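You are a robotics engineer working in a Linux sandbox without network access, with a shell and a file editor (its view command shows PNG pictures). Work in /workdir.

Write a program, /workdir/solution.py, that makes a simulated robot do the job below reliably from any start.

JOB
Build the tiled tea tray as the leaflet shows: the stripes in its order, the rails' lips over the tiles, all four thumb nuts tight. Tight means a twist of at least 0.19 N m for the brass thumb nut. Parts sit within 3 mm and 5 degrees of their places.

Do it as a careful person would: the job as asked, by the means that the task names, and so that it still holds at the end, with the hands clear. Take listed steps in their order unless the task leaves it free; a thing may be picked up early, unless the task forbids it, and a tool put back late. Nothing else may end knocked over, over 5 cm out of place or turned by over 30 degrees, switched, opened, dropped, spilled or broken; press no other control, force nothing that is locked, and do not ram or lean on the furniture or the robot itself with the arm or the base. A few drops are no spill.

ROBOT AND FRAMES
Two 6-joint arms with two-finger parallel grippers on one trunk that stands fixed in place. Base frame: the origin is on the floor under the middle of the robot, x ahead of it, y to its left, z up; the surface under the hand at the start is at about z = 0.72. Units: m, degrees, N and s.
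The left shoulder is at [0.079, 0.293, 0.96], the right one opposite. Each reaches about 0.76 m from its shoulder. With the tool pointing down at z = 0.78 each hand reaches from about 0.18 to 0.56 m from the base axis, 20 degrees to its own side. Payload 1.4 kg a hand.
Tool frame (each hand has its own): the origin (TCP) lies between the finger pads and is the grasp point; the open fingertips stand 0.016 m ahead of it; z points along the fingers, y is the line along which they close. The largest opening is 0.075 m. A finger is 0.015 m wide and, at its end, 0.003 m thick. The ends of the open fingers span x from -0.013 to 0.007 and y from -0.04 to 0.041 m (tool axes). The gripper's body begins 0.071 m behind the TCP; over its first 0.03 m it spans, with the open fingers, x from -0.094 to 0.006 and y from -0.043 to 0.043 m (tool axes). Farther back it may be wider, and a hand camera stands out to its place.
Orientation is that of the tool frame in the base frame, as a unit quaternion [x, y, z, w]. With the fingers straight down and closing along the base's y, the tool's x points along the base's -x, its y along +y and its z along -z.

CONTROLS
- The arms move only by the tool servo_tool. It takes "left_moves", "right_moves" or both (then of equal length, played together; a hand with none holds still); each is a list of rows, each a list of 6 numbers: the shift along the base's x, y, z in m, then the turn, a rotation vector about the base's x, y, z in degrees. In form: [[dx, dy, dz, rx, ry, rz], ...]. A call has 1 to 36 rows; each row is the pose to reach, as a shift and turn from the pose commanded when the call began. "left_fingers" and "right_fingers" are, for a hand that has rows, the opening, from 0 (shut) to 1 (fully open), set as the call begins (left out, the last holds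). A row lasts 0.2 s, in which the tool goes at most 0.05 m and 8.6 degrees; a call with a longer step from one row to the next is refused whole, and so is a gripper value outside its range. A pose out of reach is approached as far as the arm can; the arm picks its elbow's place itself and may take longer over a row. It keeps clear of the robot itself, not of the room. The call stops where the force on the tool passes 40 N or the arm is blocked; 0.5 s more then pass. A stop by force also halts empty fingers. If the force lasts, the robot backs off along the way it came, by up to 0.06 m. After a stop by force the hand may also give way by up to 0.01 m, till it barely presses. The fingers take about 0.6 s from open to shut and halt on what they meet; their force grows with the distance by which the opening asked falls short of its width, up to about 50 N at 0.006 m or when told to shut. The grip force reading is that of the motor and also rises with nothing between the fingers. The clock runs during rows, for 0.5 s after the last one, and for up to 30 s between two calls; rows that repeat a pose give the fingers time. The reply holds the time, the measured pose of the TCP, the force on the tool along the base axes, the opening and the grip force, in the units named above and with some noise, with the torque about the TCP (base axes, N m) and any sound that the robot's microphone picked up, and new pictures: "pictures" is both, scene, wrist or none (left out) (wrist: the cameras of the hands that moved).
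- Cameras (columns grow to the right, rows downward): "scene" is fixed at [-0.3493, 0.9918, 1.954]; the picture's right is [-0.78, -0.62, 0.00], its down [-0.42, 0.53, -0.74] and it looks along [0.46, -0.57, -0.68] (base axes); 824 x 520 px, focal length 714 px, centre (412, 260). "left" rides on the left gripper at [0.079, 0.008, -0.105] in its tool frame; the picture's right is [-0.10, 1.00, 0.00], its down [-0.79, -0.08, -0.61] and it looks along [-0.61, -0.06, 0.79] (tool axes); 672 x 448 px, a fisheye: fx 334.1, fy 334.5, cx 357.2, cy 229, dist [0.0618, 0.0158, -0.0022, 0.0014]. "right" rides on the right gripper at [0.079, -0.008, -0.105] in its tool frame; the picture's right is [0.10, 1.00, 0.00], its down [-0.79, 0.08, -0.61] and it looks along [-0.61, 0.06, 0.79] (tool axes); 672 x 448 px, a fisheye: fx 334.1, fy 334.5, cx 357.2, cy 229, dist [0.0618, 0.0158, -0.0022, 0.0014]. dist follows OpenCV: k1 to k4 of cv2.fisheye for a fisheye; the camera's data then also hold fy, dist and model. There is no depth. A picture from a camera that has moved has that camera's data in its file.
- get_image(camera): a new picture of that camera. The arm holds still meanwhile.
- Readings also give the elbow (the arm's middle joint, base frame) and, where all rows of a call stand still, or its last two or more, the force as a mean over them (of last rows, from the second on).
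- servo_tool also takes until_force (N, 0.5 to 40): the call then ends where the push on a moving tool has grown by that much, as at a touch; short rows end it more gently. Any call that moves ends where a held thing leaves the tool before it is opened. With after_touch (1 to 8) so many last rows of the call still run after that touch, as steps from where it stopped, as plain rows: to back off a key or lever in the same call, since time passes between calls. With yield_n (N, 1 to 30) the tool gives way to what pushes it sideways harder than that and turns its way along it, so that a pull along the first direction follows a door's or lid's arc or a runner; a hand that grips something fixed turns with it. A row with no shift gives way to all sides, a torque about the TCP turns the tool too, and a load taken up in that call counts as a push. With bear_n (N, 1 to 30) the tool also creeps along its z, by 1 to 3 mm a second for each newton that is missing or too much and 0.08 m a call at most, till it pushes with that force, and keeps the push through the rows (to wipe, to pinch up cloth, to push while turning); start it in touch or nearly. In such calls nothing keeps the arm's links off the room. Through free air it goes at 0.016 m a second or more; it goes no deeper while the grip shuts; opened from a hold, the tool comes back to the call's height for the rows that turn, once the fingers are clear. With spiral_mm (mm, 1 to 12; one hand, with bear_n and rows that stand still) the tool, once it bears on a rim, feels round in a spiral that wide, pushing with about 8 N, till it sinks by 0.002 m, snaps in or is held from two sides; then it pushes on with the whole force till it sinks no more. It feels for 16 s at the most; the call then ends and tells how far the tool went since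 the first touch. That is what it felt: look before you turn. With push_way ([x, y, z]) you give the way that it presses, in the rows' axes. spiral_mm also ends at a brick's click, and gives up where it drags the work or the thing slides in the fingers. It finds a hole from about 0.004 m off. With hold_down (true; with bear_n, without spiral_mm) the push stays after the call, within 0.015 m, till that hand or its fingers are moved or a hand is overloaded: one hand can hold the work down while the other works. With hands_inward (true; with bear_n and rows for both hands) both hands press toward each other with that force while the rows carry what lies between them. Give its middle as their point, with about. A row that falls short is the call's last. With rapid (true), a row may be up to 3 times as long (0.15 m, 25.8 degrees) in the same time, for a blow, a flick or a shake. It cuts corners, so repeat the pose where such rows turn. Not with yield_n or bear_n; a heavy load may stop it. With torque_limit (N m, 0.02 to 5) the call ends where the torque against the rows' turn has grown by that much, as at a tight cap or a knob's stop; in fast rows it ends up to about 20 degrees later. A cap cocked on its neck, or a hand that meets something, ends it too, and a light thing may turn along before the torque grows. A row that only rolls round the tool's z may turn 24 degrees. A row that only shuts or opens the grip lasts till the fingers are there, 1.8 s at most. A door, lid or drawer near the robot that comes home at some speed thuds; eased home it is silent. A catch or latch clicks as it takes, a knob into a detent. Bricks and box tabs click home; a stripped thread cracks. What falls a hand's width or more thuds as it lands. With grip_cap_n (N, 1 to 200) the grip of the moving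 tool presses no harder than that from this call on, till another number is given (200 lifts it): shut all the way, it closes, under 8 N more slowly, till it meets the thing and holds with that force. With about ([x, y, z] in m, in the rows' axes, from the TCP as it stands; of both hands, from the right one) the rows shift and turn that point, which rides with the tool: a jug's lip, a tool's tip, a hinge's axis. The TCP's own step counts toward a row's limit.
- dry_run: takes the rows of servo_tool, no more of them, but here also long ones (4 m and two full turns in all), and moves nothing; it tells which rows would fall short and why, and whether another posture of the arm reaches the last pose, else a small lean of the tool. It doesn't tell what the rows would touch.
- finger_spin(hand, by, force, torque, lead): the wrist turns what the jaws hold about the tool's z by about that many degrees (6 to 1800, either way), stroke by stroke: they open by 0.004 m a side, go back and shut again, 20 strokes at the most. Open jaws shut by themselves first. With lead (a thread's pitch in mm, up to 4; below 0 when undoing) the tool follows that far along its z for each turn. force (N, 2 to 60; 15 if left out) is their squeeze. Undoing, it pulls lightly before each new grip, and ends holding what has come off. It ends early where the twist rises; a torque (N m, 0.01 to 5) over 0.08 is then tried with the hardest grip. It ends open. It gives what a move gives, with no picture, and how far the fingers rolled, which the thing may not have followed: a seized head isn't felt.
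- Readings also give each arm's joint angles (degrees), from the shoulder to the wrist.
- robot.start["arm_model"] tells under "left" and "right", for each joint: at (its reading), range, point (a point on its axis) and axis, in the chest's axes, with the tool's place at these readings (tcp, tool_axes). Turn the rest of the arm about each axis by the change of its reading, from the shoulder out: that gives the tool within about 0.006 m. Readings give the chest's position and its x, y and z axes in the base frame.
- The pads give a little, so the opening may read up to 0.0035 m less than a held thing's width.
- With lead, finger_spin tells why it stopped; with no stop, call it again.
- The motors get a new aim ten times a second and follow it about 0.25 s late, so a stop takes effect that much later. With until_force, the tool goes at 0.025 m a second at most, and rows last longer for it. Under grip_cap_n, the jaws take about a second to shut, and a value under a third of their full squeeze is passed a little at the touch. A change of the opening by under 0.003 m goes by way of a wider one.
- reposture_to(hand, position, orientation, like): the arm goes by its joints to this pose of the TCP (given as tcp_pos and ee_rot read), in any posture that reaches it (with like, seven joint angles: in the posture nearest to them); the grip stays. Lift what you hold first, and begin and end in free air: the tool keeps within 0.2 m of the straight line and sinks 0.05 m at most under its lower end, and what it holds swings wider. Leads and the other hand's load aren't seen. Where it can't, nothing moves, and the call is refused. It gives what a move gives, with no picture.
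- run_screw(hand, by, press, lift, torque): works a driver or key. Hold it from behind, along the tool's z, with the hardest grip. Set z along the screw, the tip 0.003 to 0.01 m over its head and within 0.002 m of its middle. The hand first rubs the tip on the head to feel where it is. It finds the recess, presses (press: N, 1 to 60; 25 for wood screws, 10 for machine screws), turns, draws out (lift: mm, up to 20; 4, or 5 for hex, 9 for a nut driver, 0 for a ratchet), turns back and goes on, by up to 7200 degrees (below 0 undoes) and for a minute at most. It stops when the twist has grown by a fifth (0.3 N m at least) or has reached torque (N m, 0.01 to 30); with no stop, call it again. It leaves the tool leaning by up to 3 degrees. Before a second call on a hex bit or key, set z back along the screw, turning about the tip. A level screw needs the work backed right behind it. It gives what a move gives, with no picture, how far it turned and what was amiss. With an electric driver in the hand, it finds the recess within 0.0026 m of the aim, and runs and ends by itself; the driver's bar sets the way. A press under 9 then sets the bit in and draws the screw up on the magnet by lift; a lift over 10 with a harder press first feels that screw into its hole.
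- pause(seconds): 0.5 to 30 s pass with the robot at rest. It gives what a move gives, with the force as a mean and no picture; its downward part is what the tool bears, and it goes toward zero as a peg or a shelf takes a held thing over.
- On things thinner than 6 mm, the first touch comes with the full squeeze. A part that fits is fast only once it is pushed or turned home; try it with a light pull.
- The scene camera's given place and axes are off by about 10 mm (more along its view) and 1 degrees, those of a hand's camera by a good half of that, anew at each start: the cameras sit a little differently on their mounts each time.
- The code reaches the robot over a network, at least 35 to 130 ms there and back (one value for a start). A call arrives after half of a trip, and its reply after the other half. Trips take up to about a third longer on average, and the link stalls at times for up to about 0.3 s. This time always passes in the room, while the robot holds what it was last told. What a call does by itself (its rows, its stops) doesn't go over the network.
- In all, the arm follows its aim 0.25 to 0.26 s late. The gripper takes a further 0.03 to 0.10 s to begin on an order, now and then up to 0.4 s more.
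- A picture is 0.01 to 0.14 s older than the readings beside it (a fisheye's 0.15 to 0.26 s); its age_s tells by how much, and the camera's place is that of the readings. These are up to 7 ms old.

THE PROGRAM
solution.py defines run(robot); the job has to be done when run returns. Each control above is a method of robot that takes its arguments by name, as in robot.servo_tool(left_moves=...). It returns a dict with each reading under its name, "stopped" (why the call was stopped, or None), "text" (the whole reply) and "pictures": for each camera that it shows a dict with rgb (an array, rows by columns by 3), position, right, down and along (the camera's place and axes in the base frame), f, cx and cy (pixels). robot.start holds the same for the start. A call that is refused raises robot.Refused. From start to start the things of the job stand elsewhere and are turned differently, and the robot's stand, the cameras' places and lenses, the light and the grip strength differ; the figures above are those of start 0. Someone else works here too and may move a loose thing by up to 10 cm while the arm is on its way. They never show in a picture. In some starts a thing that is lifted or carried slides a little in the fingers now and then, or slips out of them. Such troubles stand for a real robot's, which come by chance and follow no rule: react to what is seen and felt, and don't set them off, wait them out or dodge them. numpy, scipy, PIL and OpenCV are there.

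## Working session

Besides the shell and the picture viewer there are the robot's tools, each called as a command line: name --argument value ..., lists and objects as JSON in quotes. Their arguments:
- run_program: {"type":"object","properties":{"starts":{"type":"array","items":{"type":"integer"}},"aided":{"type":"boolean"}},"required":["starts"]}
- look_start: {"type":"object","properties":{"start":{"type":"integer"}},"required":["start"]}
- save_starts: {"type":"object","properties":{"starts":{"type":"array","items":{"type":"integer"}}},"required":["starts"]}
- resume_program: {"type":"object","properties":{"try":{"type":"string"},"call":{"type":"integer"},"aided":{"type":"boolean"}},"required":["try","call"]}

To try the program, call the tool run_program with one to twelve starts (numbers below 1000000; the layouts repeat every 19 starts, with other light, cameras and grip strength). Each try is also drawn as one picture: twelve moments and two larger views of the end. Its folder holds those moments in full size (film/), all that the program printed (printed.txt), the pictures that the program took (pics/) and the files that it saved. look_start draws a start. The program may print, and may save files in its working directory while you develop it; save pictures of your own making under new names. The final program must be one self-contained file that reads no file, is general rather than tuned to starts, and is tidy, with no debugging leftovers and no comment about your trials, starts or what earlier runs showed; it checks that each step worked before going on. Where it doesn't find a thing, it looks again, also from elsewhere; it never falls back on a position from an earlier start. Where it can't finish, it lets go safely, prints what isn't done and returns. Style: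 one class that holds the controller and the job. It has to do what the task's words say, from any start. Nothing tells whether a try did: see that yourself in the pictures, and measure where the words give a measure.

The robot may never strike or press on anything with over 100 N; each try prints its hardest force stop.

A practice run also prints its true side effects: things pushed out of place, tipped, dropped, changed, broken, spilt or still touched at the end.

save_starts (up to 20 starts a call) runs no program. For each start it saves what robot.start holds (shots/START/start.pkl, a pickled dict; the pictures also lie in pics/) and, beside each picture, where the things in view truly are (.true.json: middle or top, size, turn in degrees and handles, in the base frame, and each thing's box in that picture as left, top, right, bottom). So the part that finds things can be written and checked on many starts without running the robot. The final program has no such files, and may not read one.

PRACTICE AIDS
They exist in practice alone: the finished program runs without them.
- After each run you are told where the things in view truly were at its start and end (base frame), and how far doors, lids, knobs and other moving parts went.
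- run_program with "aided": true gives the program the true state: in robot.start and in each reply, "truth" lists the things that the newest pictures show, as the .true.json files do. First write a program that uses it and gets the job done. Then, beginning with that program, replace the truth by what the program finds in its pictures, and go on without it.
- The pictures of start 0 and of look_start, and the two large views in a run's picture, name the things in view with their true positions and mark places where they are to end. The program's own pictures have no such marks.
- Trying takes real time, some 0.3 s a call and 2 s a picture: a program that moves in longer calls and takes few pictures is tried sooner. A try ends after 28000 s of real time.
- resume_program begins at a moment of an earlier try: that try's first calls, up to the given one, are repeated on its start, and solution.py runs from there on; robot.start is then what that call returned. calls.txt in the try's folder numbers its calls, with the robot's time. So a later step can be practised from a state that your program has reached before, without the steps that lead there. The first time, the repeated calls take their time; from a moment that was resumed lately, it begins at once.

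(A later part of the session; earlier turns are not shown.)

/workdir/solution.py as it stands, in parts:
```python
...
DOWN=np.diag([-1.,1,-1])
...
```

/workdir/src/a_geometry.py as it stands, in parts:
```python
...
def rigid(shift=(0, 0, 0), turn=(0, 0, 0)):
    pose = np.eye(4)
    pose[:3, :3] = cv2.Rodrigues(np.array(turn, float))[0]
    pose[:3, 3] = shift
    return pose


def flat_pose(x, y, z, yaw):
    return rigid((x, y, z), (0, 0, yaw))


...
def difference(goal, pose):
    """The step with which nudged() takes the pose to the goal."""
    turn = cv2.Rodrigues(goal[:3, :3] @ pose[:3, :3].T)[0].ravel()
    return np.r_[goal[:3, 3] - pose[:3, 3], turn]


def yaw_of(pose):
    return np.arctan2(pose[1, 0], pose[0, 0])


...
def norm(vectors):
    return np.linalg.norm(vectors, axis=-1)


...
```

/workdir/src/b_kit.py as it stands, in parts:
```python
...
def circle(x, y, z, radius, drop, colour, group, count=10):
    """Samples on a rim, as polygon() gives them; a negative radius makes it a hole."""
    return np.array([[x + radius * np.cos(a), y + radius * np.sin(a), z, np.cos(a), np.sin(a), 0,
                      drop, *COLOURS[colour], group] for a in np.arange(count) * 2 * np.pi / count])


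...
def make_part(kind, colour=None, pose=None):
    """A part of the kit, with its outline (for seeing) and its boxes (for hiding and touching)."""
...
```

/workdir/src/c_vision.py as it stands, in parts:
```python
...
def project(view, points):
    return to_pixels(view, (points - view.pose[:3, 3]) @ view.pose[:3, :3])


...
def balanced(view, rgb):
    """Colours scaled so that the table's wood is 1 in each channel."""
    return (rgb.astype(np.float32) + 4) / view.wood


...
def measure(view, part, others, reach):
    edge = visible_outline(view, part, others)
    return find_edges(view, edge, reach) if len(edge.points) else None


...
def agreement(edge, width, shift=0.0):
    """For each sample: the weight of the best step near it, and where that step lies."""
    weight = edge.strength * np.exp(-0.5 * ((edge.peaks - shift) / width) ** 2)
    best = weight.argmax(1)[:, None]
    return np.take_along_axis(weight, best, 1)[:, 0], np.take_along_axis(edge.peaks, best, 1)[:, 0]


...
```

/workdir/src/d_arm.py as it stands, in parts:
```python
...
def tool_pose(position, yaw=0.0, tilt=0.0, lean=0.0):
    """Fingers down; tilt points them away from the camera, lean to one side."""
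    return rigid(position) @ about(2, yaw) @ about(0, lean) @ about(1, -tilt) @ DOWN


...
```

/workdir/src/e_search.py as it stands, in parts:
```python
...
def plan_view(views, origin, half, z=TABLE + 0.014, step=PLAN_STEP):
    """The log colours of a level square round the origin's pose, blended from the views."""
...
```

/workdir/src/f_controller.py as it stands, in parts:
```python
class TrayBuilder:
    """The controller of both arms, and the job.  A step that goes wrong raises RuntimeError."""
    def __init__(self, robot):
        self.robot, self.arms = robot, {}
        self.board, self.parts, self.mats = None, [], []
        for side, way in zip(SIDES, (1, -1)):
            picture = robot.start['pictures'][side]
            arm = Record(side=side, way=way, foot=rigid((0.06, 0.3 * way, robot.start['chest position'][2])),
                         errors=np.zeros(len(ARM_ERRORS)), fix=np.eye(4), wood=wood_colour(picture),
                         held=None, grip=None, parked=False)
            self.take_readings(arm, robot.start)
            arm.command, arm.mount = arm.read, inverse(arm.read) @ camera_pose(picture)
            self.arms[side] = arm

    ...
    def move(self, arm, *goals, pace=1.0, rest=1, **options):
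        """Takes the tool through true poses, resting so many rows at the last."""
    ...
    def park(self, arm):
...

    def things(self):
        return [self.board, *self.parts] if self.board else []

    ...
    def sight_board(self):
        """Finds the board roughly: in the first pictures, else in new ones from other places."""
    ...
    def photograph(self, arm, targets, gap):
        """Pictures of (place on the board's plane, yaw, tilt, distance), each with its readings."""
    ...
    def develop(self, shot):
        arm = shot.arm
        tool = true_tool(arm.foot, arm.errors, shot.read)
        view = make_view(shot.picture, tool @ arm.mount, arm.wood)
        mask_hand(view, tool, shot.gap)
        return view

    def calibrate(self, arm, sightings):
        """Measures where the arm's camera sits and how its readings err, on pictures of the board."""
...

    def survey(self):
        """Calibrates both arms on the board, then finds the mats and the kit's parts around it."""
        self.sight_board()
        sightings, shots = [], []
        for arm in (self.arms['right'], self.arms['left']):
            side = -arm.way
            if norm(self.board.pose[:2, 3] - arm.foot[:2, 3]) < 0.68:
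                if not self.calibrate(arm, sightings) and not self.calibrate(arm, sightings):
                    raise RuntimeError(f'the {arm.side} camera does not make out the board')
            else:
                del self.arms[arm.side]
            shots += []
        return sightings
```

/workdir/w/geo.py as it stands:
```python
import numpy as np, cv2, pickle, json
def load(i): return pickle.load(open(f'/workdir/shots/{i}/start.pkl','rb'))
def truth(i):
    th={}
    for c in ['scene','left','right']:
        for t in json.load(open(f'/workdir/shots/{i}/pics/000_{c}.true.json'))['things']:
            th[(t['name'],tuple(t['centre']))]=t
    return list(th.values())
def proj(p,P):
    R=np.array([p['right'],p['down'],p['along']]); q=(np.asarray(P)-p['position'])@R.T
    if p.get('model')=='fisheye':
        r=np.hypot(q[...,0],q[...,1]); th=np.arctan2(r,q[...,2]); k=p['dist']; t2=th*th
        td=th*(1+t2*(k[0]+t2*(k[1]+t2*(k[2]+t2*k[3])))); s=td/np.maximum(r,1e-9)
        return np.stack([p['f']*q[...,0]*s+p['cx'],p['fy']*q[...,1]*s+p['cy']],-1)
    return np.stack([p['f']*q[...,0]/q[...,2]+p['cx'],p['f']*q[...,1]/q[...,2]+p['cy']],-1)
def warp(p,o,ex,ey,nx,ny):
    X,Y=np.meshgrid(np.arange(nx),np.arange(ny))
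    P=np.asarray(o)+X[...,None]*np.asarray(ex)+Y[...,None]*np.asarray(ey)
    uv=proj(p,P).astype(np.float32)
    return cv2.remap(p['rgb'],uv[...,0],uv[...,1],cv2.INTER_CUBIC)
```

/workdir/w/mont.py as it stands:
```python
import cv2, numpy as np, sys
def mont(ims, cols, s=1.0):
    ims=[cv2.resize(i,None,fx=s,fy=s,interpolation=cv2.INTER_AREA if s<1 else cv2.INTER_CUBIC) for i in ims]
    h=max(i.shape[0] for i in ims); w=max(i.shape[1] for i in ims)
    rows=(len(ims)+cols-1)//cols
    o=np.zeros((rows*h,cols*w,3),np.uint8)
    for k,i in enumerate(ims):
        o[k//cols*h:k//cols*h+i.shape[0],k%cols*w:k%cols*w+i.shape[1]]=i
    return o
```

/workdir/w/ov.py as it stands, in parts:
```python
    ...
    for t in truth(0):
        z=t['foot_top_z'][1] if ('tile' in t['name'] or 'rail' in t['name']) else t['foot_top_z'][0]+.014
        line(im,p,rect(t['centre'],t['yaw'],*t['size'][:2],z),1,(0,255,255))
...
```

View /workdir/w/a.png

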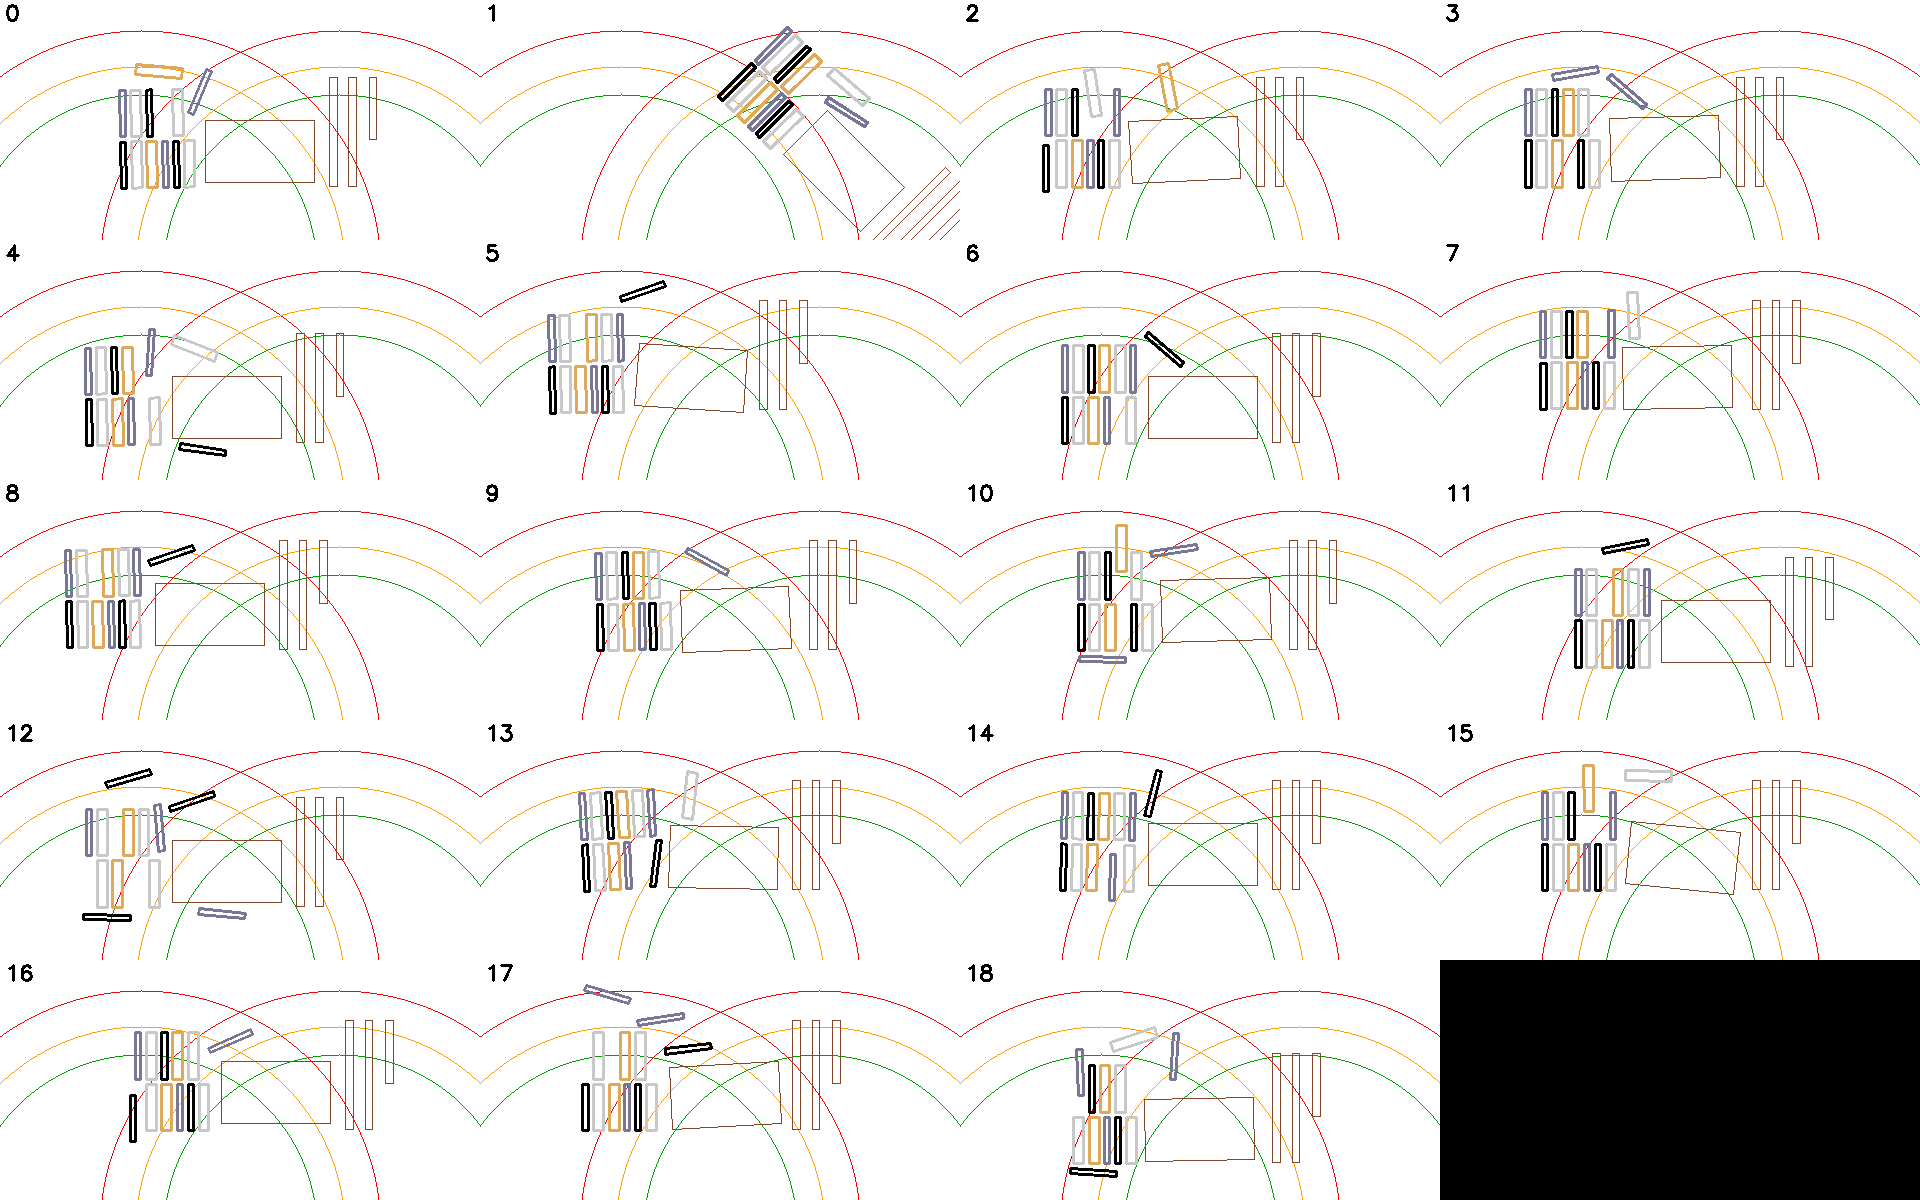

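```bash
cd /workdir; ls runs/004_start0/pics | head -5; tail -3 runs/004_start0/calls.txt; python - <<'E'
import pickle,cv2,numpy as np,glob
log=pickle.load(open('runs/004_start0/log.pkl','rb'))
r=log[0]; print(r.keys()); print(r['text'])
f=sorted(glob.glob('runs/004_start0/pics/*right.png'))
for g in f[:3]:
    print(g,np.abs(cv2.imread(g)[...,::-1].astype(int)-r['pictures']['right']['rgb']).max())
E
cat > build.py <<'E'
import sys,glob,re
final='--final' in sys.argv
s=''.join(open(f).read() for f in sorted(glob.glob('/workdir/src/[a-y]_*.py')))
if final:
    s=''.join(l for l in s.splitlines(True) if not l.rstrip().endswith('#dbg'))
    assert 'dbg' not in s
else:
    s+=open('/workdir/src/z_dev.py').read()
    for a in sys.argv[1:]:
        if a.endswith('.py'): s+='\n'+open(a).read()
        else: s+='\n'+a+'\n'
compile(s,'solution.py','exec')
open('/workdir/solution.py','w').write(s); print(len(s.splitlines()),'lines')
E
cat > src/z_dev.py <<'E'


# ---- development harness
import pickle as _pk, time as _tm, os as _os, traceback as _tb
np.set_printoptions(suppress=True, precision=1, linewidth=200)
_S = Record(calls=0, t=0.0, log=None, live=False, truth=None, wall=_tm.time())
RESUME = None
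MAIN = None


def _fmt(a):
    if isinstance(a, (float, np.floating)): return '%.2f' % a
    if isinstance(a, np.ndarray) and a.dtype.kind == 'f': return '[' + ' '.join('%.1f' % v for v in a.ravel()) + ']'
    return str(a)


def dbg(*a):
    line = '%4d %6.1f ' % (_S.calls, _S.t) + ' '.join(_fmt(x) for x in a)
    if _S.live: _S.log.write(line + '\n'); _S.log.flush()
    elif _S.log: print(line)


def mmdeg(step): return np.asarray(step) / np.repeat([MM, DEG], 3)
def name_of(p): return p.kind + '-' + p.colour if getattr(p, 'colour', None) else p.kind
def where(p): return np.r_[p[:3, 3] * 1000, yaw_of(p) / DEG]


def dbg_servo(self, arm, reply):
    dbg('   .', arm.side[0], where(arm.read @ DOWN), 'lag', mmdeg(difference(arm.read, arm.command)), 'F', arm.force, 'gap %.1f' % (arm.gap * 1000),
        reply['stopped'] or '', 'OOR' if 'out of reach' in reply['text'] else '', 'PIC' if reply.get('pictures') else '',
        [l for l in reply['text'].split('\n') if 'sound' in l.lower() or 'hear' in l.lower()] or '')


def dbg_fit(m): dbg('fit rms', len(m), np.sqrt((mmdeg(m) ** 2).mean(0)) * 10, '(x0.1)')


def dbg_save(self, name, *extra):
    if _S.live:
        _os.makedirs('st', exist_ok=True)
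        state = {k: v for k, v in vars(self).items() if k != 'robot'}
        _pk.dump((_S.calls, state, extra), open('st/%04d_%s.pkl' % (_S.calls, name), 'wb'))


class _Spy:
    def __init__(self, robot):
        self.r, self.start, self.Refused = robot, robot.start, robot.Refused
        self.f = open('replies.pkl', 'wb')
        self.keep('start', {}, robot.start)

    def keep(self, name, k, r):
        slim = dict(r)
        slim['pictures'] = {c: dict(p, rgb=cv2.imencode('.png', np.asarray(p['rgb']), [cv2.IMWRITE_PNG_COMPRESSION, 1])[1]) for c, p in (r.get('pictures') or {}).items()}
        _pk.dump((_S.calls, name, k, slim), self.f); self.f.flush()
        _S.t = r.get('t', _S.t)
        if r.get('truth'): _S.truth = r['truth']

    def __getattr__(self, name):
        def call(**k):
            r = getattr(self.r, name)(**k)
            _S.calls += 1
            self.keep(name, k, r)
            return r
        return call


def run(robot):
    _S.live, _S.log, _S.wall = True, open('log.txt', 'w'), _tm.time()
    cv2.setNumThreads(1)
    if RESUME:
        _S.calls, state, _ = _pk.load(open(RESUME, 'rb'))
        b = TrayBuilder.__new__(TrayBuilder)
        vars(b).update(state)
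        b.robot = _Spy(robot)
    else:
        b = TrayBuilder(_Spy(robot))
    try:
        (MAIN or TrayBuilder.build)(b)
    except Exception:
        dbg(_tb.format_exc()); print(_tb.format_exc()[-600:])
    dbg_save(b, 'end')
    print('calls', _S.calls, 't', _S.t, 'wall', round(_tm.time() - _S.wall), 'cpu', round(_tm.process_time()))
E
python - <<'E'
s=open('/workdir/src/f_controller.py').read()
i=s.index('    def survey(self):')
s=s[:i]+'''    def survey(self):
        """Calibrates the arms on the board, then finds the mats and the kit's parts around it."""
        self.sight_board()
        self.workers = [arm for arm in self.arms.values() if self.distance(arm, self.board.pose) < 0.68]
        sightings, shots = [], []
        for arm in reversed(self.workers):
            if not self.calibrate(arm, sightings) and not self.calibrate(arm, sightings):
                raise RuntimeError(f'the {arm.side} camera does not make out the board')
            for side in (-arm.way,) if len(self.workers) > 1 else (1, -1):
                shots += self.photograph(arm, [((side * u, v), side * yaw, 12, 0.29) for u, v, yaw in (
                    (0.10, 0.22, -25), (0.30, 0.20, 30), (0.40, 0.08, -30), (0.36, -0.06, 20), (0.27, -0.08, -20))], 0)
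        dbg_save(self, 'shots', sightings, shots)  #dbg
'''
s=s.replace('''    def things(self):''','''    def distance(self, arm, pose):
        return norm(pose[:2, 3] - arm.foot[:2, 3])

    def things(self):''')
s=s.replace("self.robot, self.arms = robot, {}","self.robot, self.arms, self.workers = robot, {}, []")
open('/workdir/src/f_controller.py','w').write(s)
E
cat > w/x1.py <<'E'
def MAIN(b):
    b.survey()
    L, R = b.arms['left'], b.arms['right']
    if len(b.workers) > 1:
        # portrait of the right hand from the left camera
        b.park(L); R.parked = False
        b.move(R, tool_pose((0.36, -0.14, 0.86), 0), gap=0.03); R.parked = True
        r = b.move(L, tool_pose((0.36, 0.10, 0.98), -90 * DEG, 32 * DEG), rest=3, picture=True, gap=0)
        b.move(R, tool_pose((0.36, -0.14, 0.86), 90 * DEG)); r = b.move(L, rest=2, picture=True)
E
python build.py w/x1.py
```

```text
000_left.json
000_left.png
000_right.json
000_right.png
000_scene.json
31 67.2 s servo_tool
32 69.4 s servo_tool
33 72.4 s servo_tool
dict_keys(['stopped', 'text', 't', 'left_tcp_pos', 'left_ee_rot', 'left_force', 'left_mean force', 'left_moment', 'left_finger_gap', 'left_finger_force', 'left_joint angles', 'left_elbow', 'right_tcp_pos', 'right_ee_rot', 'right_force', 'right_mean force', 'right_moment', 'right_finger_gap', 'right_finger_force', 'right_joint angles', 'right_elbow', "right joints allow a turn about the tool's z of", 'chest position', 'chest axes', 'truth', 'pictures', 'tag', 'hand'])
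t: 3.6
left_tcp_pos: [0.2997, 0.4204, 0.9508]
left_ee_rot: [-0.001, 1.0, 0.004, -0.001]
left_force: [-2.0, -1.4, -0.9]
left_mean force: [-1.86, -0.71, -0.58]
left_moment: [0.05, 0.02, 0.05]
left_finger_gap: 0.0748
left_finger_force: 0.1
left_joint angles: [-22.8, 8.1, 0.0, 102.5, 69.3, 90.4, -22.7]
left_elbow: [0.1118, 0.3226, 1.2219]
right_tcp_pos: [0.4002, -0.1413, 0.9225]
right_ee_rot: [-0.002, 1.0, 0.0, 0.003]
right_force: [-3.2, -2.4, -0.9]
right_mean force: [-3.41, -1.73, -0.84]
right_moment: [0.04, 0.01, 0.03]
right_finger_gap: 0.075
right_finger_force: 0.1
right_joint angles: [22.5, 32.8, 0.0, 75.3, 71.6, 90.1, 22.3]
right_elbow: [0.2098, -0.2371, 1.1803]
right joints allow a turn about the tool's z of: [90.0, -140.0]
chest position: [-0.0, 0.0, 0.9601]
chest axes: [[1.0, 0.0, 0.0], [0.0, 1.0, 0.0], [0.0, 0.0, 1.0]]
runs/004_start0/pics/000_right.png 239
runs/004_start0/pics/002_right.png 0
runs/004_start0/pics/003_right.png 209
1147 lines
```

run_program --starts '[19,20,24,31,34,36]' --aided true

```text
start 19: the program ran to its end; ended at 116 s after 31 calls; force stops 0; side effects: none; picture: runs/005_start19/film.png
truly, at the start (base frame, m): walnut base board middle [0.42, -0.06, 0.746], turned -90.0 degrees; wide white tile middle [0.537, 0.188, 0.733], turned -89.0 degrees; narrow grey tile middle [0.6, 0.121, 0.731], turned -112.0 degrees; wide white tile middle [0.535, 0.315, 0.733], turned -89.0 degrees; narrow black tile middle [0.536, 0.275, 0.733], turned -89.0 degrees; wide beige tile middle [0.662, 0.246, 0.725], turned -5.0 degrees; narrow black tile middle [0.381, 0.193, 0.733], turned -89.0 degrees; wide white tile middle [0.382, 0.153, 0.733], turned -89.0 degrees; narrow grey tile middle [0.534, 0.355, 0.733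], turned -89.0 degrees; wide beige tile middle [0.38, 0.266, 0.733], turned -89.0 degrees; narrow grey tile middle [0.38, 0.226, 0.733], turned -89.0 degrees; wide white tile middle [0.379, 0.313, 0.733], turned -89.0 degrees; narrow black tile middle [0.378, 0.353, 0.733], turned -89.0 degrees; long rail middle [0.48, -0.28, 0.735], turned 0.0 degrees; handle bar middle [0.55, -0.403, 0.749], turned -90.0 degrees; long rail middle [0.48, -0.338, 0.735], turned 0.0 degrees
truly, at the end (base frame, m): walnut base board middle [0.42, -0.06, 0.746], turned -90.0 degrees; wide white tile middle [0.537, 0.188, 0.733], turned -89.0 degrees; narrow grey tile middle [0.6, 0.121, 0.731], turned -112.0 degrees; wide white tile middle [0.535, 0.315, 0.733], turned -89.0 degrees; narrow black tile middle [0.536, 0.275, 0.733], turned -89.0 degrees; wide beige tile middle [0.662, 0.246, 0.725], turned -5.0 degrees; narrow black tile middle [0.381, 0.193, 0.733], turned -89.0 degrees; wide white tile middle [0.382, 0.153, 0.733], turned -89.0 degrees; narrow grey tile middle [0.534, 0.355, 0.733], turned -89.0 degrees; wide beige tile middle [0.38, 0.266, 0.733], turned -89.0 degrees; narrow grey tile middle [0.38, 0.226, 0.733], turned -89.0 degrees; wide white tile middle [0.379, 0.313, 0.733], turned -89.0 degrees; narrow black tile middle [0.378, 0.353, 0.733], turned -89.0 degrees; long rail middle [0.48, -0.28, 0.735], turned 0.0 degrees; handle bar middle [0.55, -0.403, 0.749], turned -90.0 degrees; long rail middle [0.48, -0.338, 0.735], turned 0.0 degrees
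calls 31 t 116.4 wall 160 cpu 10

start 20: the program ran to its end; ended at 68 s after 18 calls; force stops 0; side effects: none; picture: runs/005_start20/film.png
truly, at the start (base frame, m): walnut base board middle [0.361, -0.375, 0.746], turned -135.0 degrees; wide white tile middle [0.615, -0.389, 0.731], turned 138.0 degrees; narrow grey tile middle [0.537, -0.383, 0.725], turned 148.0 degrees; wide white tile middle [0.712, -0.191, 0.733], turned -135.0 degrees; narrow black tile middle [0.683, -0.219, 0.733], turned -135.0 degrees; wide beige tile middle [0.655, -0.247, 0.733], turned -135.0 degrees; narrow black tile middle [0.517, -0.165, 0.733], turned -135.0 degrees; wide white tile middle [0.488, -0.193, 0.733], turned -135.0 degrees; narrow grey tile middle [0.74, -0.162, 0.733], turned -135.0 degrees; wide beige tile middle [0.568, -0.113, 0.733], turned -135.0 degrees; narrow grey tile middle [0.54, -0.142, 0.733], turned -135.0 degrees; wide white tile middle [0.601, -0.08, 0.733], turned -135.0 degrees; narrow black tile middle [0.63, -0.052, 0.733], turned -135.0 degrees; long rail middle [0.247, -0.573, 0.735], turned -45.0 degrees; handle bar middle [0.21, -0.709, 0.749], turned -135.0 degrees; long rail middle [0.206, -0.614, 0.735], turned -45.0 degrees
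truly, at the end (base frame, m): walnut base board middle [0.361, -0.375, 0.746], turned -135.0 degrees; wide white tile middle [0.615, -0.389, 0.731], turned 138.0 degrees; narrow grey tile middle [0.537, -0.383, 0.725], turned 148.0 degrees; wide white tile middle [0.712, -0.191, 0.733], turned -135.0 degrees; narrow black tile middle [0.683, -0.219, 0.733], turned -135.0 degrees; wide beige tile middle [0.655, -0.247, 0.733], turned -135.0 degrees; narrow black tile middle [0.517, -0.165, 0.733], turned -135.0 degrees; wide white tile middle [0.488, -0.193, 0.733], turned -135.0 degrees; narrow grey tile middle [0.74, -0.162, 0.733], turned -135.0 degrees; wide beige tile middle [0.568, -0.113, 0.733], turned -135.0 degrees; narrow grey tile middle [0.54, -0.142, 0.733], turned -135.0 degrees; wide white tile middle [0.601, -0.08, 0.733], turned -135.0 degrees; narrow black tile middle [0.63, -0.052, 0.733], turned -135.0 degrees; long rail middle [0.247, -0.573, 0.735], turned -45.0 degrees; handle bar middle [0.21, -0.709, 0.749], turned -135.0 degrees; long rail middle [0.206, -0.614, 0.735], turned -45.0 degrees
calls 18 t 68.0 wall 98 cpu 4

start 24: the program ran to its end; ended at 118 s after 31 calls; force stops 0; side effects: none; picture: runs/005_start24/film.png
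truly, at the start (base frame, m): walnut base board middle [0.461, 0.087, 0.746], turned -94.0 degrees; wide white tile middle [0.582, 0.342, 0.733], turned -89.0 degrees; narrow grey tile middle [0.582, 0.302, 0.733], turned -89.0 degrees; wide white tile middle [0.581, 0.469, 0.733], turned -89.0 degrees; narrow black tile middle [0.722, 0.234, 0.725], turned 19.0 degrees; wide beige tile middle [0.582, 0.389, 0.733], turned -89.0 degrees; narrow black tile middle [0.426, 0.348, 0.733], turned -89.0 degrees; wide white tile middle [0.426, 0.308, 0.733], turned -89.0 degrees; narrow grey tile middle [0.58, 0.509, 0.733], turned -89.0 degrees; wide beige tile middle [0.425, 0.421, 0.733], turned -89.0 degrees; narrow grey tile middle [0.426, 0.381, 0.733], turned -89.0 degrees; wide white tile middle [0.425, 0.468, 0.733], turned -89.0 degrees; narrow black tile middle [0.424, 0.508, 0.733], turned -89.0 degrees; long rail middle [0.53, -0.13, 0.735], turned 0.0 degrees; handle bar middle [0.6, -0.253, 0.749], turned -90.0 degrees; long rail middle [0.53, -0.188, 0.735], turned 0.0 degrees
truly, at the end (base frame, m): walnut base board middle [0.461, 0.087, 0.746], turned -94.0 degrees; wide white tile middle [0.582, 0.342, 0.733], turned -89.0 degrees; narrow grey tile middle [0.582, 0.302, 0.733], turned -89.0 degrees; wide white tile middle [0.581, 0.469, 0.733], turned -89.0 degrees; narrow black tile middle [0.722, 0.234, 0.725], turned 19.0 degrees; wide beige tile middle [0.582, 0.389, 0.733], turned -89.0 degrees; narrow black tile middle [0.426, 0.348, 0.733], turned -89.0 degrees; wide white tile middle [0.426, 0.308, 0.733], turned -89.0 degrees; narrow grey tile middle [0.58, 0.509, 0.733], turned -89.0 degrees; wide beige tile middle [0.425, 0.421,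 0.733], turned -89.0 degrees; narrow grey tile middle [0.426, 0.381, 0.733], turned -89.0 degrees; wide white tile middle [0.425, 0.468, 0.733], turned -89.0 degrees; narrow black tile middle [0.424, 0.508, 0.733], turned -89.0 degrees; long rail middle [0.53, -0.13, 0.735], turned 0.0 degrees; handle bar middle [0.6, -0.253, 0.749], turned -90.0 degrees; long rail middle [0.53, -0.188, 0.735], turned 0.0 degrees
calls 31 t 117.9 wall 178 cpu 9

start 31: the program ran to its end; ended at 115 s after 31 calls; force stops 0; side effects: none; picture: runs/005_start31/film.png
truly, at the start (base frame, m): walnut base board middle [0.42, 0.04, 0.746], turned -90.0 degrees; wide white tile middle [0.538, 0.291, 0.733], turned -90.0 degrees; narrow grey tile middle [0.292, 0.055, 0.725], turned 175.0 degrees; wide white tile middle [0.538, 0.418, 0.733], turned -90.0 degrees; narrow black tile middle [0.702, 0.338, 0.725], turned 17.0 degrees; wide beige tile middle [0.538, 0.338, 0.733], turned -90.0 degrees; narrow black tile middle [0.632, 0.145, 0.725], turned 18.0 degrees; wide white tile middle [0.382, 0.258, 0.733], turned -90.0 degrees; narrow grey tile middle [0.538, 0.458, 0.733], turned -90.0 degrees; wide beige tile middle [0.382, 0.371, 0.733], turned -90.0 degrees; narrow grey tile middle [0.551, 0.244, 0.733], turned 95.0 degrees; wide white tile middle [0.382, 0.418, 0.733], turned -90.0 degrees; narrow black tile middle [0.28, 0.403, 0.725], turned -1.0 degrees; long rail middle [0.48, -0.18, 0.735], turned 0.0 degrees; handle bar middle [0.55, -0.303, 0.749], turned -90.0 degrees; long rail middle [0.48, -0.238, 0.735], turned 0.0 degrees
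truly, at the end (base frame, m): walnut base board middle [0.42, 0.04, 0.746], turned -90.0 degrees; wide white tile middle [0.538, 0.291, 0.733], turned -90.0 degrees; narrow grey tile middle [0.292, 0.055, 0.725], turned 175.0 degrees; wide white tile middle [0.538, 0.418, 0.733], turned -90.0 degrees; narrow black tile middle [0.702, 0.338, 0.725], turned 17.0 degrees; wide beige tile middle [0.538, 0.338, 0.733], turned -90.0 degrees; narrow black tile middle [0.632, 0.145, 0.725], turned 18.0 degrees; wide white tile middle [0.382, 0.258, 0.733], turned -90.0 degrees; narrow grey tile middle [0.538, 0.458, 0.733], turned -90.0 degrees; wide beige tile middle [0.382, 0.371, 0.733], turned -90.0 degrees; narrow grey tile middle [0.551, 0.244, 0.733], turned 95.0 degrees; wide white tile middle [0.382, 0.418, 0.733], turned -90.0 degrees; narrow black tile middle [0.28, 0.403, 0.725], turned -1.0 degrees; long rail middle [0.48, -0.18, 0.735], turned 0.0 degrees; handle bar middle [0.55, -0.303, 0.749], turned -90.0 degrees; long rail middle [0.48, -0.238, 0.735], turned 0.0 degrees
calls 31 t 115.4 wall 160 cpu 8

start 34: the program ran to its end; ended at 118 s after 31 calls; force stops 0; side effects: none; picture: runs/005_start34/film.png
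truly, at the start (base frame, m): walnut base board middle [0.461, -0.008, 0.746], turned -96.0 degrees; wide white tile middle [0.709, 0.095, 0.725], turned -1.0 degrees; narrow grey tile middle [0.588, 0.202, 0.733], turned -90.0 degrees; wide white tile middle [0.588, 0.369, 0.733], turned -90.0 degrees; narrow black tile middle [0.588, 0.329, 0.733], turned -90.0 degrees; wide beige tile middle [0.672, 0.277, 0.732], turned -89.0 degrees; narrow black tile middle [0.432, 0.249, 0.733], turned -90.0 degrees; wide white tile middle [0.432, 0.209, 0.733], turned -90.0 degrees; narrow grey tile middle [0.588, 0.409, 0.733], turned -90.0 degrees; wide beige tile middle [0.432, 0.322, 0.733], turned -90.0 degrees; narrow grey tile middle [0.432, 0.282, 0.733], turned -90.0 degrees; wide white tile middle [0.432, 0.369, 0.733], turned -90.0 degrees; narrow black tile middle [0.432, 0.409, 0.733], turned -90.0 degrees; long rail middle [0.53, -0.23, 0.735], turned 0.0 degrees; handle bar middle [0.6, -0.353, 0.749], turned -90.0 degrees; long rail middle [0.53, -0.288, 0.735], turned 0.0 degrees
truly, at the end (base frame, m): walnut base board middle [0.461, -0.008, 0.746], turned -96.0 degrees; wide white tile middle [0.709, 0.095, 0.725], turned -1.0 degrees; narrow grey tile middle [0.588, 0.202, 0.733], turned -90.0 degrees; wide white tile middle [0.588, 0.369, 0.733], turned -90.0 degrees; narrow black tile middle [0.588, 0.329, 0.733], turned -90.0 degrees; wide beige tile middle [0.672, 0.277, 0.732], turned -89.0 degrees; narrow black tile middle [0.432, 0.249, 0.733], turned -90.0 degrees; wide white tile middle [0.432, 0.209, 0.733], turned -90.0 degrees; narrow grey tile middle [0.588, 0.409, 0.733], turned -90.0 degrees; wide beige tile middle [0.432, 0.322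, 0.733], turned -90.0 degrees; narrow grey tile middle [0.432, 0.282, 0.733], turned -90.0 degrees; wide white tile middle [0.432, 0.369, 0.733], turned -90.0 degrees; narrow black tile middle [0.432, 0.409, 0.733], turned -90.0 degrees; long rail middle [0.53, -0.23, 0.735], turned 0.0 degrees; handle bar middle [0.6, -0.353, 0.749], turned -90.0 degrees; long rail middle [0.53, -0.288, 0.735], turned 0.0 degrees
calls 31 t 118.0 wall 178 cpu 11

start 36: the program ran to its end; ended at 116 s after 31 calls; force stops 0; side effects: none; picture: runs/005_start36/film.png
truly, at the start (base frame, m): walnut base board middle [0.469, -0.016, 0.746], turned -87.0 degrees; wide white tile middle [0.588, 0.241, 0.733], turned -90.0 degrees; narrow grey tile middle [0.699, 0.18, 0.725], turned 9.0 degrees; wide white tile middle [0.588, 0.368, 0.733], turned -90.0 degrees; narrow black tile middle [0.61, 0.096, 0.725], turned -173.0 degrees; wide beige tile middle [0.588, 0.288, 0.733], turned -90.0 degrees; narrow black tile middle [0.432, 0.248, 0.733], turned -90.0 degrees; wide white tile middle [0.432, 0.208, 0.733], turned -90.0 degrees; narrow grey tile middle [0.774, 0.341, 0.725], turned -17.0 degrees; wide beige tile middle [0.432, 0.321, 0.733], turned -90.0 degrees; narrow grey tile middle [0.432, 0.281, 0.733], turned -90.0 degrees; wide white tile middle [0.432, 0.368, 0.733], turned -90.0 degrees; narrow black tile middle [0.432, 0.408, 0.733], turned -90.0 degrees; long rail middle [0.53, -0.23, 0.735], turned 0.0 degrees; handle bar middle [0.6, -0.353, 0.749], turned -90.0 degrees; long rail middle [0.53, -0.288, 0.735], turned 0.0 degrees
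truly, at the end (base frame, m): walnut base board middle [0.469, -0.016, 0.746], turned -87.0 degrees; wide white tile middle [0.588, 0.241, 0.733], turned -90.0 degrees; narrow grey tile middle [0.699, 0.18, 0.725], turned 9.0 degrees; wide white tile middle [0.588, 0.368, 0.733], turned -90.0 degrees; narrow black tile middle [0.61, 0.096, 0.725], turned -173.0 degrees; wide beige tile middle [0.588, 0.288, 0.733], turned -90.0 degrees; narrow black tile middle [0.432, 0.248, 0.733], turned -90.0 degrees; wide white tile middle [0.432, 0.208, 0.733], turned -90.0 degrees; narrow grey tile middle [0.774, 0.341, 0.725], turned -17.0 degrees; wide beige tile middle [0.432, 0.321, 0.733], turned -90.0 degrees; narrow grey tile middle [0.432, 0.281, 0.733], turned -90.0 degrees; wide white tile middle [0.432, 0.368, 0.733], turned -90.0 degrees; narrow black tile middle [0.432, 0.408, 0.733], turned -90.0 degrees; long rail middle [0.53, -0.23, 0.735], turned 0.0 degrees; handle bar middle [0.6, -0.353, 0.749], turned -90.0 degrees; long rail middle [0.53, -0.288, 0.735], turned 0.0 degrees
calls 31 t 115.7 wall 178 cpu 10
```

```bash
cd /workdir
for s in 19 20 24 31 34 36; do echo $s; grep -v '   \. ' runs/005_start$s/log.txt | awk '/mount/{printf "%s %s ",$4,$5} /lock/{printf "%s ",$5} /fit rms/{l=$0} END{print ""; print l}'; done; grep '   \. ' runs/005_start19/log.txt | head -16
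```

```text
19
right 0.84 0.79 0.79 0.70 0.85 0.71 0.75 0.54 0.75 left 0.82 0.79 0.74 0.72 0.81 0.73 0.75 0.67 
  21   77.7 fit rms 14 [8.9 3.2 4.6 0.5 1.6 1.0] (x0.1)
20
right 0.80 0.79 0.80 0.75 0.83 0.74 0.76 0.76 
   8   27.9 fit rms 7 [4.2 8.2 7.1 1.4 1.0 1.4] (x0.1)
24
right 0.82 0.78 0.82 0.80 0.80 0.78 0.78 0.76 left 0.83 0.76 0.78 0.77 0.80 0.70 0.67 0.72 
  21   78.2 fit rms 14 [11.2 5.7 3.6 0.6 1.8 0.9] (x0.1)
31
right 0.84 0.78 0.82 0.75 0.83 0.77 0.77 0.39 0.75 left 0.84 0.78 0.77 0.76 0.80 0.74 0.72 0.71 
  21   77.1 fit rms 14 [10.4 4.5 4.4 0.5 1.9 0.8] (x0.1)
34
right 0.74 0.77 0.78 0.70 0.79 0.68 0.73 0.72 left 0.83 0.78 0.80 0.79 0.86 0.72 0.70 0.68 
  21   78.9 fit rms 14 [7.1 5.5 5.2 0.5 1.0 1.1] (x0.1)
36
right 0.83 0.80 0.77 0.76 0.82 0.73 0.75 0.76 left 0.85 0.76 0.78 0.76 0.82 0.68 0.71 0.76 
  21   76.9 fit rms 14 [12.7 4.3 8.1 0.9 2.4 1.2] (x0.1)
   1    4.0    . l [261.1 480.6 950.0 41.9] lag [0.5 -0.1 0.0 0.0 0.2 -0.1] F [2.6 1.9 0.7] gap 75.2    
   2    7.0    . r [356.4 -84.4 934.3 34.6] lag [-0.8 -0.9 0.3 -0.2 0.2 -0.2] F [-0.8 -1.1 0.7] gap 75.1   PIC 
   3   10.5    . r [353.3 -33.4 903.6 -15.3] lag [-0.3 -0.3 0.9 0.3 0.1 0.0] F [0.8 -0.2 0.2] gap 75.1   PIC 
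   4   13.7    . r [402.3 -31.9 880.3 -55.1] lag [-0.3 -0.3 -1.2 -0.2 0.1 0.2] F [2.1 1.9 0.1] gap 75.1   PIC 
   5   17.8    . r [299.8 -78.3 876.9 14.7] lag [-0.1 -0.9 -0.0 -0.3 -0.1 -0.2] F [2.2 0.9 0.1] gap 75.1   PIC 
   6   21.0    . r [404.0 -51.6 855.8 44.7] lag [0.7 0.3 0.9 -0.1 -0.0 -0.1] F [-2.7 -2.3 0.4] gap 75.1   PIC 
   7   24.1    . r [394.3 -96.4 887.7 79.8] lag [0.2 0.2 -0.4 -0.3 -0.2 0.0] F [-0.5 1.0 -0.9] gap 75.1   PIC 
   8   27.3    . r [441.3 -130.5 873.7 119.4] lag [0.0 -0.9 -0.8 0.0 -0.4 -0.4] F [-2.0 -0.6 -0.1] gap 75.1   PIC 
   9   35.3    . r [538.4 -156.4 892.6 -12.0] lag [-0.2 1.6 0.4 0.1 -0.3 0.3] F [-5.5 -1.0 -1.3] gap 0.0   PIC 
  10   38.4    . r [555.5 -371.8 890.5 22.8] lag [0.6 -1.1 0.1 -0.3 0.2 -0.4] F [0.9 -0.6 0.6] gap 0.0   PIC 
  11   42.4    . r [475.4 -420.2 889.2 -50.6] lag [-0.3 0.3 -1.0 0.2 0.1 0.2] F [2.8 -1.3 0.0] gap 0.0   PIC 
  12   45.9    . r [313.7 -409.9 891.2 -2.7] lag [-0.2 0.4 0.9 -0.4 0.3 -0.2] F [0.4 -0.2 -0.4] gap 0.0   PIC 
  13   48.7    . r [302.0 -300.3 891.4 -26.5] lag [0.4 1.3 0.2 0.1 -0.3 0.4] F [1.2 0.1 -0.4] gap 0.0   PIC 
  14   52.1    . r [262.9 -478.6 949.0 -42.0] lag [-1.6 0.3 0.2 -0.0 0.2 0.1] F [1.9 -2.2 0.3] gap 0.0    
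  15   57.4    . l [364.8 -20.8 935.5 -45.3] lag [-2.9 -1.2 1.6 -0.0 0.1 -0.2] F [-3.0 2.8 -1.5] gap 75.2   PIC 
  16   60.8    . l [360.3 -76.4 903.9 4.6] lag [-0.3 -0.7 1.4 -0.1 -0.1 -0.2] F [-1.9 2.4 -0.4] gap 75.2   PIC 
```

```bash
cd /workdir; cat > w/lib.py <<'E'
import sys,glob,pickle,json,time,os
sys.path.insert(0,'/workdir/w')
for _f in sorted(glob.glob('/workdir/src/[a-z]_*.py')): exec(compile(open(_f).read(),_f,'exec'))
from mont import mont
from geo import load, truth
np.set_printoptions(suppress=True,precision=2,linewidth=190)
def show_rgb(view,gain=150):
    return (255*np.clip(balanced(view,view.image)[...,::-1]*np.array([.72,1,1.18])*gain/255,0,1)**.75).astype(np.uint8)
def draw(view,parts,scale=1,others=(),gain=150,mask=True):
    im=show_rgb(view,gain)
    if mask:
        cs,_=cv2.findContours(view.clear,cv2.RETR_LIST,cv2.CHAIN_APPROX_NONE); cv2.drawContours(im,cs,-1,(255,120,0),1)
    im=cv2.resize(im,None,fx=scale,fy=scale,interpolation=cv2.INTER_CUBIC)
    for p in parts:
        e=measure(view,p,[q for q in (*parts,*others) if q is not p],3)
        if e is None: continue
        w,_=agreement(e,1.3)
        for u,k in zip(project(view,e.points),w):
            cv2.circle(im,tuple(np.round(((u+.5)*scale-.5)*16).astype(int).tolist()),int(14+5*scale),(0,255,0) if k>.35 else (0,0,255),-1,cv2.LINE_AA,4)
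    return im
def plan_rgb(plan,gain=150):
    c=plan.colour; g=c[...,0]; b=(c[...,2]+g)  # log channels
    M=np.array([[0, 1, 0], [1, -1.7, 0.7], [0, -1, 1]])
    rgb=np.exp(c@np.linalg.inv(M).T)*plan.seen[...,None]
    return np.ascontiguousarray((255*np.clip(rgb[...,::-1]*np.array([.72,1,1.18])*gain/255,0,1)**.75).astype(np.uint8).transpose(1,0,2)[::-1])
def tpose(t):
    "true pose of a truth entry as a part"
    n=t['name']; c=t['centre']; a=t['yaw']*DEG; z=t['foot_top_z'][0]
    if 'board' in n: return make_part('board',pose=flat_pose(c[0],c[1],z,a))
    if 'tile' in n: return make_part('tile',n.split()[1],flat_pose(c[0],c[1],c[2]-.005,a+np.pi/2))
    if 'rail' in n: return make_part('rail',pose=flat_pose(c[0],c[1],z,a)@rigid((0,-.0025,0)))
    if 'bar' in n: return make_part('bar',pose=flat_pose(c[0],c[1],z,a+np.pi/2))
def rundir(r): return r if '/' in r else '/workdir/runs/'+r
def replies(r,want=None):
    "call number -> (name, args, reply); pictures decoded only for the wanted calls"
    out={}; f=open(rundir(r)+'/replies.pkl','rb')
    while True:
        try: n,name,k,rep=pickle.load(f)
        except (EOFError,pickle.UnpicklingError): break
        if want is not None and n not in want: rep['pictures']={}
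        for p in rep['pictures'].values(): p['rgb']=cv2.imdecode(p['rgb'],1)
        out[n]=(name,k,rep)
    return out
def state(path):
    n,st,extra=pickle.load(open(path,'rb'))
    b=TrayBuilder.__new__(TrayBuilder); vars(b).update(st); _S.calls=n
    return b,extra
def states(r,name): return sorted(glob.glob(rundir(r)+'/st/*_%s.pkl'%name))
E
cat > w/s1.py <<'E'
from lib import *
ims=[]
for s in (19,20,24,31,34,36):
    b,(sight,shots)=state(states('005_start%d'%s,'shots')[0])
    t=[tpose(t) for t in truth(s%19) if 'board' in t['name']][0]
    print(s,len(sight),len(shots),mmdeg(difference(t.pose,b.board.pose)))
    views=[b.develop(x) for x in sight+shots]
    plan=plan_view(views,b.board.pose@rigid((0,.09,0)),(.70,.33))
    ims.append(plan_rgb(plan))
cv2.imwrite('w/a.png',mont(ims,2,1.3))
E
python w/s1.py
```

```text
19 14 10 [1.62 1.68 0.   0.   0.   0.02]
20 7 10 [-2.72 -1.11  0.    0.    0.   -0.2 ]
24 14 10 [-5.55  5.25  0.    0.    0.    1.51]
31 14 10 [-6.91  4.67  0.    0.    0.    0.83]
34 14 10 [-2.83  6.88  0.    0.    0.    0.8 ]
36 14 10 [7.61 3.   0.   0.   0.   0.88]
```

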